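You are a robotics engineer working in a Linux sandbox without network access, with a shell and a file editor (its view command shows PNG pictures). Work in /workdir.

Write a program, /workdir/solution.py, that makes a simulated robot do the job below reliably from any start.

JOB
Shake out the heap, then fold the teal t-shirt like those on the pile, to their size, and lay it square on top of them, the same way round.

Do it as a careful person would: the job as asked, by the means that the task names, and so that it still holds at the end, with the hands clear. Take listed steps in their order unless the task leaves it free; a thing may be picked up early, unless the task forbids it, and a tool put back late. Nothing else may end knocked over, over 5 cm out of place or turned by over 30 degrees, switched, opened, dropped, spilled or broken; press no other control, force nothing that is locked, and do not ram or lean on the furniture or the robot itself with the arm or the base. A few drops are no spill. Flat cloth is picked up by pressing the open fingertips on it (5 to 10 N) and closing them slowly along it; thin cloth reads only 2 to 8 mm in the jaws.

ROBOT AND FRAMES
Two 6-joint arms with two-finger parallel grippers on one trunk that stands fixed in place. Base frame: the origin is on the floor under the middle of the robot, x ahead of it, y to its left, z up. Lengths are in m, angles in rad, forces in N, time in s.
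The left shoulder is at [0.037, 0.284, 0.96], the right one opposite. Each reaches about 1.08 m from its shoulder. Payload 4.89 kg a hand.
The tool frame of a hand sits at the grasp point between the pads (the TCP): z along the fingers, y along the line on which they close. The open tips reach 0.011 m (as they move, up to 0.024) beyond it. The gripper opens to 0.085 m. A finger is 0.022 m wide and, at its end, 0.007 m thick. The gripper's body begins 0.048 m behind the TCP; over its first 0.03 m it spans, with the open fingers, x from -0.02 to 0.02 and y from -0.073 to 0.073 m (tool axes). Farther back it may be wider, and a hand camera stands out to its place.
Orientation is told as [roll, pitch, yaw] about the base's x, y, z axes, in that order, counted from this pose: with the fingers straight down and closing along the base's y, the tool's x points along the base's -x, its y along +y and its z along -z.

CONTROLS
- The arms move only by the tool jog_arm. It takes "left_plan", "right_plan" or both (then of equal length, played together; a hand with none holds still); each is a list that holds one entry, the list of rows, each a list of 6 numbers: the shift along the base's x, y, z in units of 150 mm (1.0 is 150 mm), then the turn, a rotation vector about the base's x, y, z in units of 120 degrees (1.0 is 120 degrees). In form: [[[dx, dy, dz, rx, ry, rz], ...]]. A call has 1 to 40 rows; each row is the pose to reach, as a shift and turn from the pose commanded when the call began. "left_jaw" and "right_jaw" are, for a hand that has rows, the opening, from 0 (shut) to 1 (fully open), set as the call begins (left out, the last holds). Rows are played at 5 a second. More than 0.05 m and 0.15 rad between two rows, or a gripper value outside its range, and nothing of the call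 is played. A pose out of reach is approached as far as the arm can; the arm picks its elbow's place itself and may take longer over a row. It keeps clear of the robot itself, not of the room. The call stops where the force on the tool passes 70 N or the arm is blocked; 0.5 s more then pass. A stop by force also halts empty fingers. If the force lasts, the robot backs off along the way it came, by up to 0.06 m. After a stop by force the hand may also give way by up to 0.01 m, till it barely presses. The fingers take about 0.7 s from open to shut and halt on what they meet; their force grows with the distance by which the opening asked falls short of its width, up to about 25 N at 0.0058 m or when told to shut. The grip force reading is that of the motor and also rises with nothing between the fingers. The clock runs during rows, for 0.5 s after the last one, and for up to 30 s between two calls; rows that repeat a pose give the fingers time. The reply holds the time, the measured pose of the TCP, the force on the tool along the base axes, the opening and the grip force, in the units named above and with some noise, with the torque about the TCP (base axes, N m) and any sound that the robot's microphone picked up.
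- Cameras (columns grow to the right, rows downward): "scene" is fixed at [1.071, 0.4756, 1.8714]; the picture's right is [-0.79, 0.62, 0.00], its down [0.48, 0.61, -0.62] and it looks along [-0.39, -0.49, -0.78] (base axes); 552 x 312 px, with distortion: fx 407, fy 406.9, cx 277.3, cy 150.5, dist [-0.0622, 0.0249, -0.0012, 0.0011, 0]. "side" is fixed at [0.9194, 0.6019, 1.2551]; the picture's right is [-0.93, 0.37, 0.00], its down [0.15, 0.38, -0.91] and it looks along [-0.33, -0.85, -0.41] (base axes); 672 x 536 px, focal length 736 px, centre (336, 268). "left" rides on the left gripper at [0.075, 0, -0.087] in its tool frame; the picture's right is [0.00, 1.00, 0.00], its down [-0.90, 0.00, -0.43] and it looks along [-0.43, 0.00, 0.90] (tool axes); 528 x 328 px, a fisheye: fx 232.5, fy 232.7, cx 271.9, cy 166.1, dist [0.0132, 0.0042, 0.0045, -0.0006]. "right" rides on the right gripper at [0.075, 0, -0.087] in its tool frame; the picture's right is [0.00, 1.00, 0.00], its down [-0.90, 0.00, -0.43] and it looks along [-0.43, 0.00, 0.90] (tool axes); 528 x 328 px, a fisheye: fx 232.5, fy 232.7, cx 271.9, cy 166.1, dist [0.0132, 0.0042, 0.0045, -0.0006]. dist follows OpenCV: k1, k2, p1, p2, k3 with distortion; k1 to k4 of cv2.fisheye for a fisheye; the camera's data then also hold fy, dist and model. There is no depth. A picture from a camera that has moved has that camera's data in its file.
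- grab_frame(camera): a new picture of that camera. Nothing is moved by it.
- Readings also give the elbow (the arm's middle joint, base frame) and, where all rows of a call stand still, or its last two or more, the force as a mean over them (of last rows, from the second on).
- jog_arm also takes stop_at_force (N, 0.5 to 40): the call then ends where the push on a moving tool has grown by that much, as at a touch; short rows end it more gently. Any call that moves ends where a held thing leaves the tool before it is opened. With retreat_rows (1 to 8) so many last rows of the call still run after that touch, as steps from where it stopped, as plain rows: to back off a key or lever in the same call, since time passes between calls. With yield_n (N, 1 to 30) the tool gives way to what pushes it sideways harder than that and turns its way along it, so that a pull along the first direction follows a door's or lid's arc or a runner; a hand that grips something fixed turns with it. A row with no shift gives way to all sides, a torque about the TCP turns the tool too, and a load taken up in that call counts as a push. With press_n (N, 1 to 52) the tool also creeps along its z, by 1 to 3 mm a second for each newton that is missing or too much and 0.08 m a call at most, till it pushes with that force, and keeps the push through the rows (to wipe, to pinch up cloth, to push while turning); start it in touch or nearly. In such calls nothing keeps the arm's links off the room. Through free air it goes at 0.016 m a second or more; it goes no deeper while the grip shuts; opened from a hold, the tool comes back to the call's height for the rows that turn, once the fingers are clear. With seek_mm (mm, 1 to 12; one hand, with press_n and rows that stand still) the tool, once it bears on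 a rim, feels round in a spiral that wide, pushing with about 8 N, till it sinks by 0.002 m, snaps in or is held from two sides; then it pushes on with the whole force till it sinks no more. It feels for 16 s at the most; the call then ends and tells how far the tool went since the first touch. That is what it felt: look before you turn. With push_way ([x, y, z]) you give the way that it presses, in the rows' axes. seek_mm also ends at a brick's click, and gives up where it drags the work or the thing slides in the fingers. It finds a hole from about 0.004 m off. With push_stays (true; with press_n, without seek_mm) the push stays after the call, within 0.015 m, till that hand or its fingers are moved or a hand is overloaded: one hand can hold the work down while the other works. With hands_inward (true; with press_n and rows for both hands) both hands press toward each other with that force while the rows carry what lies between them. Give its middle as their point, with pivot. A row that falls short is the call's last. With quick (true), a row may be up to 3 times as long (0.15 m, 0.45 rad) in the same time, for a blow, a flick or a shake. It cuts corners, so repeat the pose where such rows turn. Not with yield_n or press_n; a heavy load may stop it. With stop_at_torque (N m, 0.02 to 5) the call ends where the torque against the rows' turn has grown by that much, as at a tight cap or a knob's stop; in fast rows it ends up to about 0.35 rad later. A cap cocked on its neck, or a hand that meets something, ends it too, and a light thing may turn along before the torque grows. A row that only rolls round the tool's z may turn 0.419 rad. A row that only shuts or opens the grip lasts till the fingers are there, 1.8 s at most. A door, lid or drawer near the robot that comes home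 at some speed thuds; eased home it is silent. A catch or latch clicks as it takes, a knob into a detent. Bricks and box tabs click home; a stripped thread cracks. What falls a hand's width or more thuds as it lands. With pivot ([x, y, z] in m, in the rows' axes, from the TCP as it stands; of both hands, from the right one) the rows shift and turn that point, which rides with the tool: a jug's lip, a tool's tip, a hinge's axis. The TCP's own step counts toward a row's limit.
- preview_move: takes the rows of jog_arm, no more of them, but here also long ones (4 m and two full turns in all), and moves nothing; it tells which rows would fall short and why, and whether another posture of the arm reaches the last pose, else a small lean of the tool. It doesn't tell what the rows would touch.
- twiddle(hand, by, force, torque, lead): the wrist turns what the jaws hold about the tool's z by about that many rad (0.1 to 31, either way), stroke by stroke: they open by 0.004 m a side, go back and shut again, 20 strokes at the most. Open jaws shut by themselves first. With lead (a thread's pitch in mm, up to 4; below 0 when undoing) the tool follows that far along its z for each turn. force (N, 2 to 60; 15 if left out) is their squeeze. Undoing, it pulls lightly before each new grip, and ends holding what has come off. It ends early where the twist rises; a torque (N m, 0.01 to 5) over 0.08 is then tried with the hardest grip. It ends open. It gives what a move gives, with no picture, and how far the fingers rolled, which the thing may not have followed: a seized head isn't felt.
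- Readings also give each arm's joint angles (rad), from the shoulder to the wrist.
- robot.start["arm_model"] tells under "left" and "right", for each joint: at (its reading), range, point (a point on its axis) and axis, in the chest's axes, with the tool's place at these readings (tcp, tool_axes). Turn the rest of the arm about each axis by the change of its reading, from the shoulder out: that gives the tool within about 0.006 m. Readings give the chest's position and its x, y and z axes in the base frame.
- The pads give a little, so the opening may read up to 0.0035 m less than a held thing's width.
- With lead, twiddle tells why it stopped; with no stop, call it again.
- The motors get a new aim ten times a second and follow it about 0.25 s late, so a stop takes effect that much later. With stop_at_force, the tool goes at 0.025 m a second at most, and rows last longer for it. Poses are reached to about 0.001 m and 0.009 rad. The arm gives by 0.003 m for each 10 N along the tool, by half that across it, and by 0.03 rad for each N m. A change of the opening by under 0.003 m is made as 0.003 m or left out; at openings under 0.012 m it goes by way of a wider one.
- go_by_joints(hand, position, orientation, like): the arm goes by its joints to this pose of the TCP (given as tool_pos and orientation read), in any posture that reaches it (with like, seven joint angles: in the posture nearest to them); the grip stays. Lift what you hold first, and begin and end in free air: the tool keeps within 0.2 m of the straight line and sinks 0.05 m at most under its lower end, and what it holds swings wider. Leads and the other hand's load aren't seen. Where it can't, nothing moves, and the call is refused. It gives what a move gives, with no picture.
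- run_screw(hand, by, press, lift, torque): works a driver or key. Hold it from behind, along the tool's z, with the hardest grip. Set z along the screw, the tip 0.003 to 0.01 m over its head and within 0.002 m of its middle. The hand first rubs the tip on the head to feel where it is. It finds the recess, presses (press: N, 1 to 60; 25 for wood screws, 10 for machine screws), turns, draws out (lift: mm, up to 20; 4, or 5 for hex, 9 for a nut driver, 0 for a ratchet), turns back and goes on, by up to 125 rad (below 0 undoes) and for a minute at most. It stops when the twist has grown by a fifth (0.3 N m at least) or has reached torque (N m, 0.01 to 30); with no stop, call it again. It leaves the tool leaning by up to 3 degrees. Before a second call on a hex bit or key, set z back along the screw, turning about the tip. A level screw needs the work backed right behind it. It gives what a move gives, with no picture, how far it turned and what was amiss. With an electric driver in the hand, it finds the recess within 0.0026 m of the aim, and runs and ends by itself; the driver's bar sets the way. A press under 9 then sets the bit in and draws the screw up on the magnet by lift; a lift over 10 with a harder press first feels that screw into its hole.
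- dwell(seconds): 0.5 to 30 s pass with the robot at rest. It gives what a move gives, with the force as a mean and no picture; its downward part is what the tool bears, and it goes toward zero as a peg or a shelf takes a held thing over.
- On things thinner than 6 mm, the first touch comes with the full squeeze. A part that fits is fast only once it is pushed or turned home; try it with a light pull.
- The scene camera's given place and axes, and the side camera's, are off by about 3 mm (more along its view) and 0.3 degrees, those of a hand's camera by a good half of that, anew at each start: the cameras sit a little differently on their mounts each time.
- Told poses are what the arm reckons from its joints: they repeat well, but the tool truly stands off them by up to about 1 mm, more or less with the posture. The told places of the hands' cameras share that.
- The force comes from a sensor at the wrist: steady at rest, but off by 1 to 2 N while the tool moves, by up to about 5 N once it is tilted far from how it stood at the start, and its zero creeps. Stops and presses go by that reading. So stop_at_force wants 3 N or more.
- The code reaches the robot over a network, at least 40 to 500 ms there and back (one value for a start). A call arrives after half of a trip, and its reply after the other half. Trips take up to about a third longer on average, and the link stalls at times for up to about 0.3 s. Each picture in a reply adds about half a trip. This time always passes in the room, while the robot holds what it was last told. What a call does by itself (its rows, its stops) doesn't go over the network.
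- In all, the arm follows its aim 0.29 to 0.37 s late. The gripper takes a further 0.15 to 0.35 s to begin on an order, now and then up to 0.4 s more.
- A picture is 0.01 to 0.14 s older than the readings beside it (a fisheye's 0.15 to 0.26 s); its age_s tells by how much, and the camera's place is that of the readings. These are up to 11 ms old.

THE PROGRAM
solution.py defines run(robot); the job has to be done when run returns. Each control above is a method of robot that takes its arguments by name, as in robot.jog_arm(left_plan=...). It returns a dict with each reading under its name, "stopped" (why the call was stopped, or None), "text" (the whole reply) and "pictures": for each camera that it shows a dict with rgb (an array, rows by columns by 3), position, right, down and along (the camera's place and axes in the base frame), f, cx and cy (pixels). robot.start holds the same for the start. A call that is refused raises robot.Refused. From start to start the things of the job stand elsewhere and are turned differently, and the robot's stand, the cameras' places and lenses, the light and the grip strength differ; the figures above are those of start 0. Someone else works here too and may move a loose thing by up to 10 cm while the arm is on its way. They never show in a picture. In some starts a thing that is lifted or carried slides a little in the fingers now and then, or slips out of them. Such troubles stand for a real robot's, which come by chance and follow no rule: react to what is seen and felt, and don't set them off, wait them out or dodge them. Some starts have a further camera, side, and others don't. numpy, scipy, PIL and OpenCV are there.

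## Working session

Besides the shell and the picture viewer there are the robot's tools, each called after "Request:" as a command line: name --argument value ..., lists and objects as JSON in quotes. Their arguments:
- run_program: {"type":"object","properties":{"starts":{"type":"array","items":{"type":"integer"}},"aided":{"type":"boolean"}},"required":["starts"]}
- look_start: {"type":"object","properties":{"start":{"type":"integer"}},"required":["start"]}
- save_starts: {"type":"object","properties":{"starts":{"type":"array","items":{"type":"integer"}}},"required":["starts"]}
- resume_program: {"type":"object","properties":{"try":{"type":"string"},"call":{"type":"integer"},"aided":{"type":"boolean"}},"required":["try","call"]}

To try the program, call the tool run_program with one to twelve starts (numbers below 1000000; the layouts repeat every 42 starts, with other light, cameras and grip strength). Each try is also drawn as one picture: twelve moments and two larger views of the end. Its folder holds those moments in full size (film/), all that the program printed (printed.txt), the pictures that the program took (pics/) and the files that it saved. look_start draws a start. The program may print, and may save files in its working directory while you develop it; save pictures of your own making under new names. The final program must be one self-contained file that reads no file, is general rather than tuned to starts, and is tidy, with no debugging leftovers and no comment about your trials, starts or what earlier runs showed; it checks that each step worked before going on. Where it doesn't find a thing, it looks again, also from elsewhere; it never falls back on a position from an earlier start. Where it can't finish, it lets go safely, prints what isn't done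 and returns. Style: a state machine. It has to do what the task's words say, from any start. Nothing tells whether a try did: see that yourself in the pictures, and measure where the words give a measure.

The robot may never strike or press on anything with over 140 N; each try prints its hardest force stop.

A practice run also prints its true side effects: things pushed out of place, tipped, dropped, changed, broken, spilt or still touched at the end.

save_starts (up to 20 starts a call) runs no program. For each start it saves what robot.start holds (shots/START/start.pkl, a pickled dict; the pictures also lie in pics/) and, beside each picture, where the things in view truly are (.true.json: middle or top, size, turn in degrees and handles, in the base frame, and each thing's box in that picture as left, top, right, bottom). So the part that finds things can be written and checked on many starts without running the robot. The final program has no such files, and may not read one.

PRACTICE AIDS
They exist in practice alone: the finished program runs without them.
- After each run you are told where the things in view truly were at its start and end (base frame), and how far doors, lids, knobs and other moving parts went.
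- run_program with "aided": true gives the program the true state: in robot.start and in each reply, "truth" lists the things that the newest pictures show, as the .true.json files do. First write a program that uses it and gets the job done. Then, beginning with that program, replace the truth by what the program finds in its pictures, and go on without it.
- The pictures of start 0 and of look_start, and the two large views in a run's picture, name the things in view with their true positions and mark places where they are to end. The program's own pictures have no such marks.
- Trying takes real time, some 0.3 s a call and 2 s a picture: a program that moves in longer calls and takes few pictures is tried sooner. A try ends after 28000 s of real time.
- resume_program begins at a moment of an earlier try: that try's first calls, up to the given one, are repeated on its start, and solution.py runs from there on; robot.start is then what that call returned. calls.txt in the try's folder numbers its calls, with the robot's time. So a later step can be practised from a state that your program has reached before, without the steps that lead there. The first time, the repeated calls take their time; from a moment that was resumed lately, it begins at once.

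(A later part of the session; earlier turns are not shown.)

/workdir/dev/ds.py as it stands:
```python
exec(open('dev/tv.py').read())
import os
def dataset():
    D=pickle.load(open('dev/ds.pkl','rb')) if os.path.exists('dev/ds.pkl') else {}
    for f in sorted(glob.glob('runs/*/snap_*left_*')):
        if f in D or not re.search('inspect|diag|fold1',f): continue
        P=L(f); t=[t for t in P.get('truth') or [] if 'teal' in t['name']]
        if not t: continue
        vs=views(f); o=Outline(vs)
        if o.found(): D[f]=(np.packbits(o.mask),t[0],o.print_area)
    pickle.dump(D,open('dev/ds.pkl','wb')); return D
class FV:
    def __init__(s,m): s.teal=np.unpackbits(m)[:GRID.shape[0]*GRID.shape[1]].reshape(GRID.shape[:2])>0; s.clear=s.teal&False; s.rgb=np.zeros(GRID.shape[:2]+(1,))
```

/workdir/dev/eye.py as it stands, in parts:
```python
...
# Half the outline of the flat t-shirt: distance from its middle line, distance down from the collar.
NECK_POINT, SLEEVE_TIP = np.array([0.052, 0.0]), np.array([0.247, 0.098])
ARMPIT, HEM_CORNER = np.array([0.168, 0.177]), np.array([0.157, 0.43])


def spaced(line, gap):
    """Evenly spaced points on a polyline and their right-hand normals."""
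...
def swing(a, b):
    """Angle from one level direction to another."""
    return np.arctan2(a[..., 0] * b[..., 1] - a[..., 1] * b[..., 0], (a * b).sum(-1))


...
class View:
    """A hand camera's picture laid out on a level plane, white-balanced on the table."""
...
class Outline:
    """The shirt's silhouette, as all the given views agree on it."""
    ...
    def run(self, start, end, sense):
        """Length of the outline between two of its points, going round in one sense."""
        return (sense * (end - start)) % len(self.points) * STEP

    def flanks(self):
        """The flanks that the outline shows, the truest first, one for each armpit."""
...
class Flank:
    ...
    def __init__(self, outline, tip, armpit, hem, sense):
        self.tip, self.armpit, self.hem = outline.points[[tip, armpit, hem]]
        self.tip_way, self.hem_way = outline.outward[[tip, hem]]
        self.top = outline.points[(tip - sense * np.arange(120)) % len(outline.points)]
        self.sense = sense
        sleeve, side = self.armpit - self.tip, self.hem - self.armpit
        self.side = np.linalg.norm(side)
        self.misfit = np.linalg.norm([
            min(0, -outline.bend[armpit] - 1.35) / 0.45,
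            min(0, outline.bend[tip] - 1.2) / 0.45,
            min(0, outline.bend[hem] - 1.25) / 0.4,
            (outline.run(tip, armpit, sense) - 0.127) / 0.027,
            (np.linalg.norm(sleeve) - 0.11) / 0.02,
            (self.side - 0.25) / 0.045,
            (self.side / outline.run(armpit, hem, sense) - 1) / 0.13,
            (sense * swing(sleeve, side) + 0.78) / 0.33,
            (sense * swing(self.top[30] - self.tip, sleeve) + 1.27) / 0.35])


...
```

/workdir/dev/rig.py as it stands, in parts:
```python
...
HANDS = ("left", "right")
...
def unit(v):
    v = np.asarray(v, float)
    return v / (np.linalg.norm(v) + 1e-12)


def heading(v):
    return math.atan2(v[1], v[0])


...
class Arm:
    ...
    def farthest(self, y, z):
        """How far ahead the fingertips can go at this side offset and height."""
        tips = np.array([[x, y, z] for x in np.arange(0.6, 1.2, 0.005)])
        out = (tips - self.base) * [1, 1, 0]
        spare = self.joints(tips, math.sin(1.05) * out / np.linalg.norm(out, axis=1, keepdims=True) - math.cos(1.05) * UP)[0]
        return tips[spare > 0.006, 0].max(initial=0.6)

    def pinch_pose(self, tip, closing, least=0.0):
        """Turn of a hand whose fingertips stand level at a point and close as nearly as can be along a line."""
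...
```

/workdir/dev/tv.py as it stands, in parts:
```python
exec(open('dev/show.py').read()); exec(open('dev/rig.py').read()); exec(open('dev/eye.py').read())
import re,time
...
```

View /workdir/view/t.png

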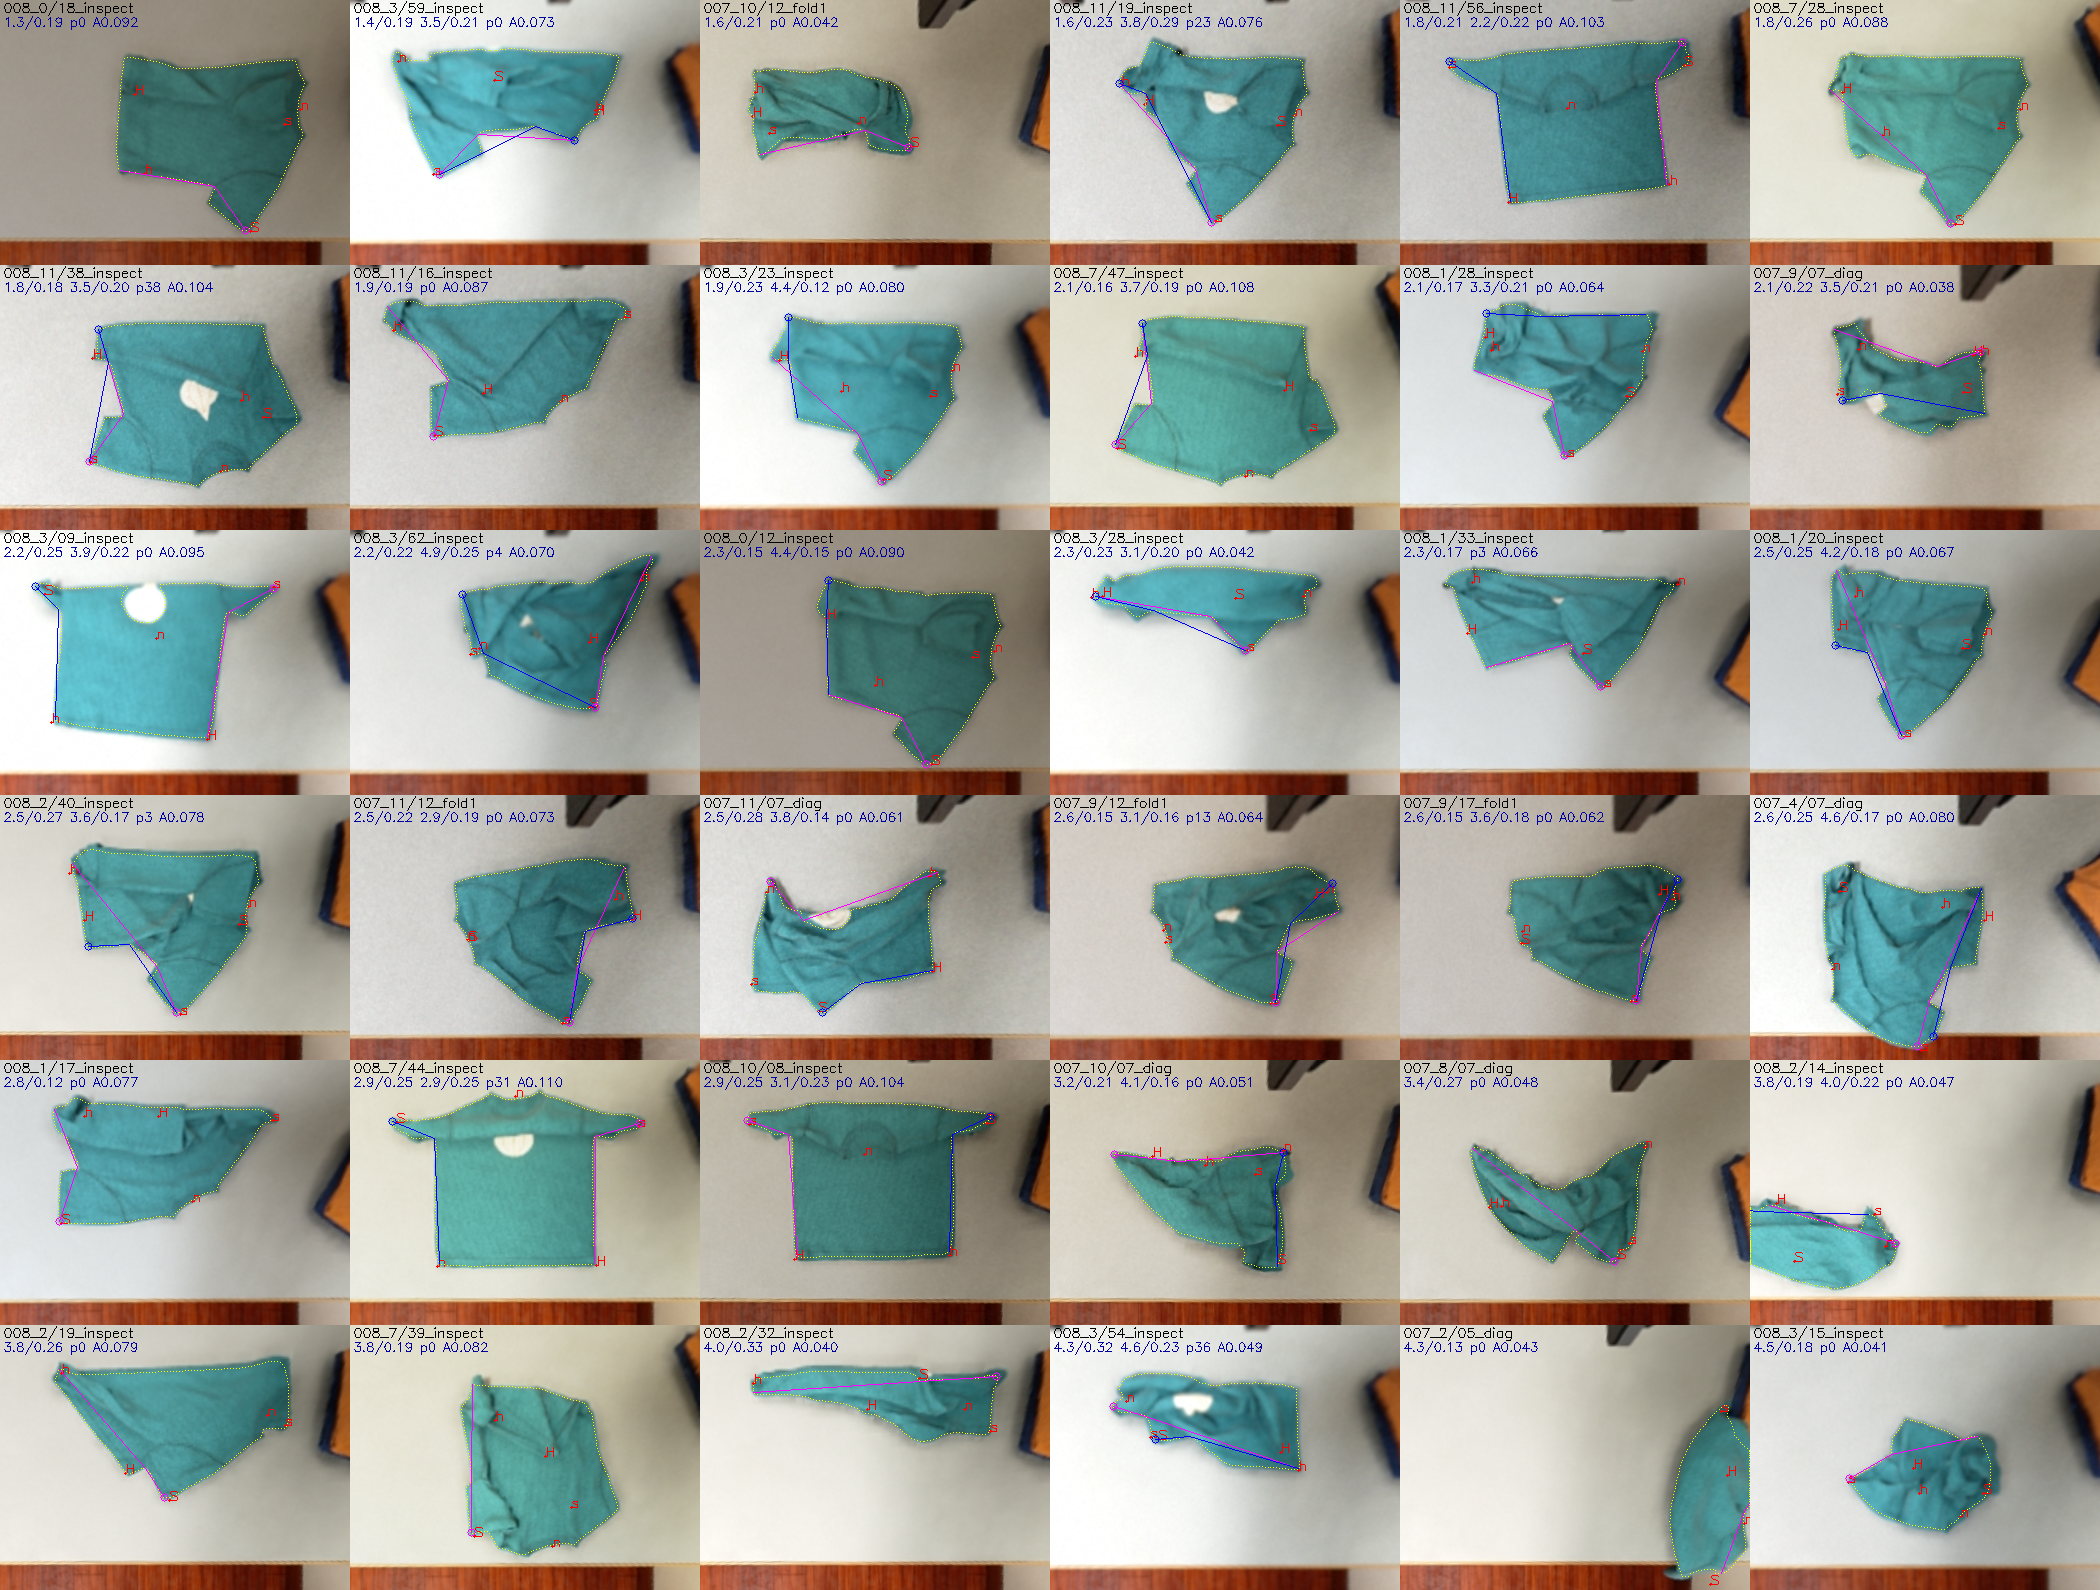

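```bash
cd /workdir && python3 - <<'E'
s=open('dev/eye.py').read()
s=s.replace("""            (self.side / outline.run(armpit, hem, sense) - 1) / 0.13,
            (sense * swing(sleeve, side) + 0.78) / 0.33,
            (sense * swing(self.top[30] - self.tip, sleeve) + 1.27) / 0.35])""","""            (self.side / outline.run(armpit, hem, sense) - 1) / 0.09,
            min(np.linalg.norm(angles - usual) for usual in SLEEVE_ANGLES) / 0.33])""")
s=s.replace("""        self.side = np.linalg.norm(side)
""","""        self.side = np.linalg.norm(side)
        angles = -sense * np.array([swing(sleeve, side), swing(self.top[30] - self.tip, sleeve)])
""")
s=s.replace("""HEM_CORNER = np.array([0.168, 0.177]), np.array([0.157, 0.43])
""","""HEM_CORNER = np.array([0.168, 0.177]), np.array([0.157, 0.43])
# Angles at the armpit and at the tip of a sleeve that lies open, and of one doubled along its length.
SLEEVE_ANGLES = ((0.78, 1.27), (1.1, 0.55))
""")
open('dev/eye.py','w').write(s)
E
cat > /tmp/a.py <<'E'
exec(open('dev/ds.py').read())
D=dataset()
for i in (0,2,10,1,3,5,7,11):
    log=open(f'runs/008_start{i}/log.txt').read().split('\n'); prev={}; st=''
    for l in log:
        if l.startswith('STATE') and 'inspect' not in l: st=l.split()[1]
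        if l.startswith('  snap'): prev[int(l.split()[1])]=st
    s=''
    for f in sorted(D):
        if f'008_start{i}/' not in f: continue
        m,t,pa=D[f]; o=Outline([FV(m)]); C=np.array(t['own_corners'])[:,:2]; F=o.flanks(); n=int(re.search(r'snap_(\d+)',f)[1])
        s+=' '+prev[n][:2].upper()+':'
        if not F: s+='none'; continue
        x=F[0]; d=min((np.linalg.norm(x.tip-C[s])+np.linalg.norm(x.hem-C[k]),np.linalg.norm(x.tip-C[s]),np.linalg.norm(x.hem-C[k])) for k,s in ((1,2),(0,3)))
        s+=f"{x.misfit:.1f}/{x.side*100:.0f}/{o.area*1000:.0f}"+('' if d[1]<0.035 and d[2]<0.035 else '*')
    print(i,s)
E
python3 /tmp/a.py; python3 - <<'E'
exec(open('/workdir/dev/rig.py').read())
import pickle
for st in (0,1,2,3,4,5):
    s=pickle.load(open(f'/workdir/shots/{st}/start.pkl','rb')); A={h:Arm(h,s) for h in HANDS}
    print(st,[np.round(A[h].base,3) for h in HANDS],[round(A[h].farthest(y,0.78),3) for h,y in (('left',0.2),('left',0.35),('right',-0.1),('right',0.0),('right',0.07))])
for h,y in (('left',0.2),('left',0.3),('right',-0.1),('right',0.0),('right',0.07)):
    print(h,y,[(x,(lambda p:p and (round(math.degrees(heading(p[1][:2,1]))),round(math.acos(-p[1][2,2]),2)))(A[h].pinch_pose(np.array([x,y,0.741]),[1,0]))) for x in (0.88,0.9,0.92,0.94,0.96,0.98,1.0)])
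E
```

```text
0  SU:4.8/11/27* SP:1.3/21/88 HA:2.3/15/90* HA:1.1/20/95 HA:1.4/19/92* HA:1.2/20/98 SP:0.5/25/79 HA:0.6/25/118 HA:0.3/25/111 HA:0.3/26/114 HA:0.4/26/114 HA:0.2/25/109
2  SU:5.9/10/27* SP:1.4/20/85 HA:0.7/25/94 PU:3.8/19/47* SP:4.0/26/79 SP:0.5/23/94 HA:1.2/22/91 SP:4.1/33/40* SP:0.8/22/89* HA:2.7/14/78* SP:0.8/23/93 HA:0.5/25/100 SP:1.0/21/82 HA:0.8/24/100 HA:0.8/25/70 SP:0.5/25/101 HA:1.1/21/99
10  SU:5.5/9/27* SP:1.8/25/104 HA:0.5/25/102 HA:0.9/25/111
1  SU:6.7/16/26* SP:0.4/25/99 HA:0.4/25/95 SP:2.9/12/77* HA:2.8/25/67* SP:1.9/18/88 HA:2.2/17/64* SP:2.3/17/66* SP:1.5/19/52
3  SU:6.5/16/27* SP:0.9/25/95 HA:0.6/26/91 PU:4.9/18/41* SP:0.5/23/90 HA:2.4/23/80* SP:2.3/23/42 SP:0.4/24/81 HA:0.5/25/102 HA:0.5/26/109 HA:0.2/25/108 PU:none SP:none HA:4.3/32/49* SP:1.4/19/73* HA:2.3/22/70*
5  SU:5.3/9/27* SP:0.6/26/100 HA:0.4/25/110 HA:0.4/25/109
7  SU:5.5/9/28* SP:0.3/24/99 HA:0.4/24/99 SP:0.3/24/99 HA:0.5/25/100 SP:0.3/25/106 HA:2.3/26/88* SP:0.4/25/99 HA:0.5/26/103 HA:3.9/19/82* SP:1.5/25/110 HA:2.2/16/108* SP:0.4/25/100 HA:0.5/26/103
11  SU:6.6/16/27* SP:0.3/26/104 HA:1.3/24/100 SP:2.1/19/87* HA:1.8/23/76* SP:4.9/24/78* SP:0.9/22/96 HA:0.4/24/91 SP:0.7/25/114 HA:2.0/18/104* SP:0.8/25/117 HA:0.4/25/98 SP:0.6/25/100 HA:1.1/21/97 SP:1.6/22/103 HA:0.2/26/86
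0 [array([0.06, 0.42, 0.96]), array([ 0.06, -0.42,  0.96])] [np.float64(1.125), np.float64(1.145), np.float64(1.1), np.float64(1.065), np.float64(1.035)]
1 [array([0.06, 0.42, 0.96]), array([ 0.06, -0.42,  0.96])] [np.float64(1.125), np.float64(1.145), np.float64(1.1), np.float64(1.065), np.float64(1.035)]
2 [array([0.06, 0.42, 0.96]), array([ 0.06, -0.42,  0.96])] [np.float64(1.125), np.float64(1.145), np.float64(1.1), np.float64(1.065), np.float64(1.035)]
3 [array([0.06, 0.42, 0.96]), array([ 0.06, -0.42,  0.96])] [np.float64(1.125), np.float64(1.145), np.float64(1.1), np.float64(1.065), np.float64(1.035)]
4 [array([0.06, 0.42, 0.96]), array([ 0.06, -0.42,  0.96])] [np.float64(1.125), np.float64(1.145), np.float64(1.1), np.float64(1.065), np.float64(1.035)]
5 [array([0.06, 0.42, 0.96]), array([ 0.06, -0.42,  0.96])] [np.float64(1.125), np.float64(1.145), np.float64(1.1), np.float64(1.065), np.float64(1.03)]
left 0.2 [(0.88, (0, 0.0)), (0.9, (0, 0.0)), (0.92, (0, 0.0)), (0.94, (0, 0.0)), (0.96, (0, 0.35)), (0.98, (15, 0.35)), (1.0, (15, 0.56))]
left 0.3 [(0.88, (0, 0.0)), (0.9, (0, 0.0)), (0.92, (0, 0.0)), (0.94, (0, 0.0)), (0.96, (0, 0.0)), (0.98, (15, 0.21)), (1.0, (15, 0.49))]Traceback (most recent call last):
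  File "<stdin>", line 7, in <module>
  File "<stdin>", line 7, in <lambda>
ValueError: math domain error
```

```bash
cd /workdir && cp dev/job.py dev/job_008.py && python3 - <<'E'
s=open('dev/eye.py').read()
s=s.replace("""        self.top = outline.points[(tip - sense * np.arange(120)) % len(outline.points)]
        self.sense = sense
""","""        self.outline, self.sense = outline, sense
        self.top = (tip - sense * np.arange(135)) % len(outline.points)
""").replace("swing(self.top[30] - self.tip, sleeve)","swing(outline.points[self.top[30]] - self.tip, sleeve)")
s=s.replace("""/ 0.33])

""",'''/ 0.33])

    def shoulder(self, steps):
        """The point so many steps up the shoulder from the sleeve's tip, and the way it points."""
        index = self.top[steps]
        return self.outline.points[index], unit(self.tip_way + steps / 5 * self.outline.normals[index])

    def collar(self):
        """Middle of the collar, a dip between two corners; None if it does not show."""
        bend, at = self.outline.bend[self.top], np.arange(62, 108)
        clear = np.minimum(bend[at - 18], 0.8) + np.minimum(bend[at + 18], 0.8) + 0.2 * (bend[at - 18] + bend[at + 18]) - bend[at]
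        best = at[np.argmax(clear)]
        return self.outline.points[self.top[[best - 18, best + 18]]].mean(0) if clear.max() > 1.1 else None

''',1)
s=s.replace("""NECK_POINT, SLEEVE_TIP = np.array([0.052, 0.0]), np.array([0.247, 0.098])
ARMPIT, HEM_CORNER = np.array([0.168, 0.177]), np.array([0.157, 0.43])
""","""NECK_POINT, SLEEVE_TIP, HEM_CORNER = np.array([0.052, 0.0]), np.array([0.247, 0.098]), np.array([0.157, 0.43])
""")
open('dev/eye.py','w').write(s)
E
cat > /tmp/a.py <<'E'
exec(open('dev/ds.py').read())
D=dataset(); out=[]
for f,(m,t,pa) in D.items():
    o=Outline([FV(m)]); F=o.flanks()
    if F and F[0].misfit<1.3:
        c=F[0].collar(); out.append('-' if c is None else f"{np.linalg.norm(c-t['neck'][:2])*1000:.0f}" + (f"({(c-t['neck'][:2])[0]*1000:.0f})" if t['lies_open']>0.73 else ''))
print(' '.join(out))
A=[]
for f in sorted(glob.glob('runs/008_*/snap_*right_string*')):
    o=Outline([View(L(f),0.745)]); A.append((round((o.cells[:,0]>0.6).sum()*4e-2),round((o.cells[:,0]<0.6).sum()*4e-2),f[14:25]))
print(sorted(A)[:12]); print(sorted(A,key=lambda a:-a[1])[:10])
s=pickle.load(open(f'/workdir/shots/0/start.pkl','rb')); A={h:Arm(h,s) for h in HANDS}
for h,y in (('right',-0.1),('right',0.0),('right',0.07),('right',0.15),('left',-0.05),('left',-0.15)):
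    print(h,y,[(x,(lambda p:p and (round(math.degrees(heading(p[1][:2,1]))),round(math.acos(min(1,-p[1][2,2])),2)))(A[h].pinch_pose(np.array([x,y,0.741]),[1,0]))) for x in (0.84,0.88,0.9,0.92,0.94,0.96,0.98,1.0)])
E
python3 /tmp/a.py
```

```text
5 5 6 4(-2) 9 9 7 8 6 6 52 7(-3) 5(-1) 6(-3) 7(-3) 6(-0) 12 10 2 2(-2) 14 13 11 - - 9 14 12 99 8 8 8 12 11 9 2 6 31 - 3 68 5 12 12 11 11(-4) 10(-2) 45 6(-5) 5(-3) - 3 2 6 9 4 11 8 6
[(174, 79, '1/snap_040_'), (182, 79, '11/snap_063'), (367, 43, '7/snap_056_'), (421, 0, '3/snap_056_'), (422, 0, '5/snap_007_'), (438, 0, '11/snap_026'), (439, 62, '1/snap_015_'), (442, 0, '11/snap_021'), (447, 0, '1/snap_030_'), (455, 0, '3/snap_030_'), (456, 0, '2/snap_034_'), (457, 0, '3/snap_025_')]
[(174, 79, '1/snap_040_'), (182, 79, '11/snap_063'), (439, 62, '1/snap_015_'), (471, 62, '11/snap_027'), (548, 55, '3/snap_031_'), (565, 51, '3/snap_018_'), (503, 50, '11/snap_007'), (499, 47, '1/snap_006_'), (526, 45, '3/snap_057_'), (367, 43, '7/snap_056_')]
right -0.1 [(0.84, (180, 0.0)), (0.88, (180, 0.0)), (0.9, (180, 0.0)), (0.92, (180, 0.14)), (0.94, (180, 0.35)), (0.96, (165, 0.35)), (0.98, (165, 0.49)), (1.0, (150, 0.49))]
right 0.0 [(0.84, (180, 0.0)), (0.88, (180, 0.14)), (0.9, (180, 0.28)), (0.92, (180, 0.49)), (0.94, (165, 0.42)), (0.96, (165, 0.63)), (0.98, (150, 0.56)), (1.0, (150, 0.7))]
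right 0.07 [(0.84, (180, 0.14)), (0.88, (180, 0.42)), (0.9, (180, 0.56)), (0.92, (165, 0.49)), (0.94, (165, 0.63)), (0.96, (150, 0.63)), (0.98, (135, 0.63)), (1.0, None)]
right 0.15 [(0.84, (180, 0.42)), (0.88, (165, 0.49)), (0.9, (165, 0.63)), (0.92, (150, 0.63)), (0.94, (135, 0.7)), (0.96, None), (0.98, None), (1.0, None)]
left -0.05 [(0.84, (0, 0.07)), (0.88, (0, 0.28)), (0.9, (0, 0.49)), (0.92, (15, 0.42)), (0.94, (15, 0.56)), (0.96, (30, 0.56)), (0.98, (30, 0.7)), (1.0, (60, 0.7))]
left -0.15 [(0.84, (0, 0.42)), (0.88, (15, 0.49)), (0.9, (15, 0.63)), (0.92, (30, 0.63)), (0.94, (45, 0.7)), (0.96, None), (0.98, None), (1.0, None)]
```

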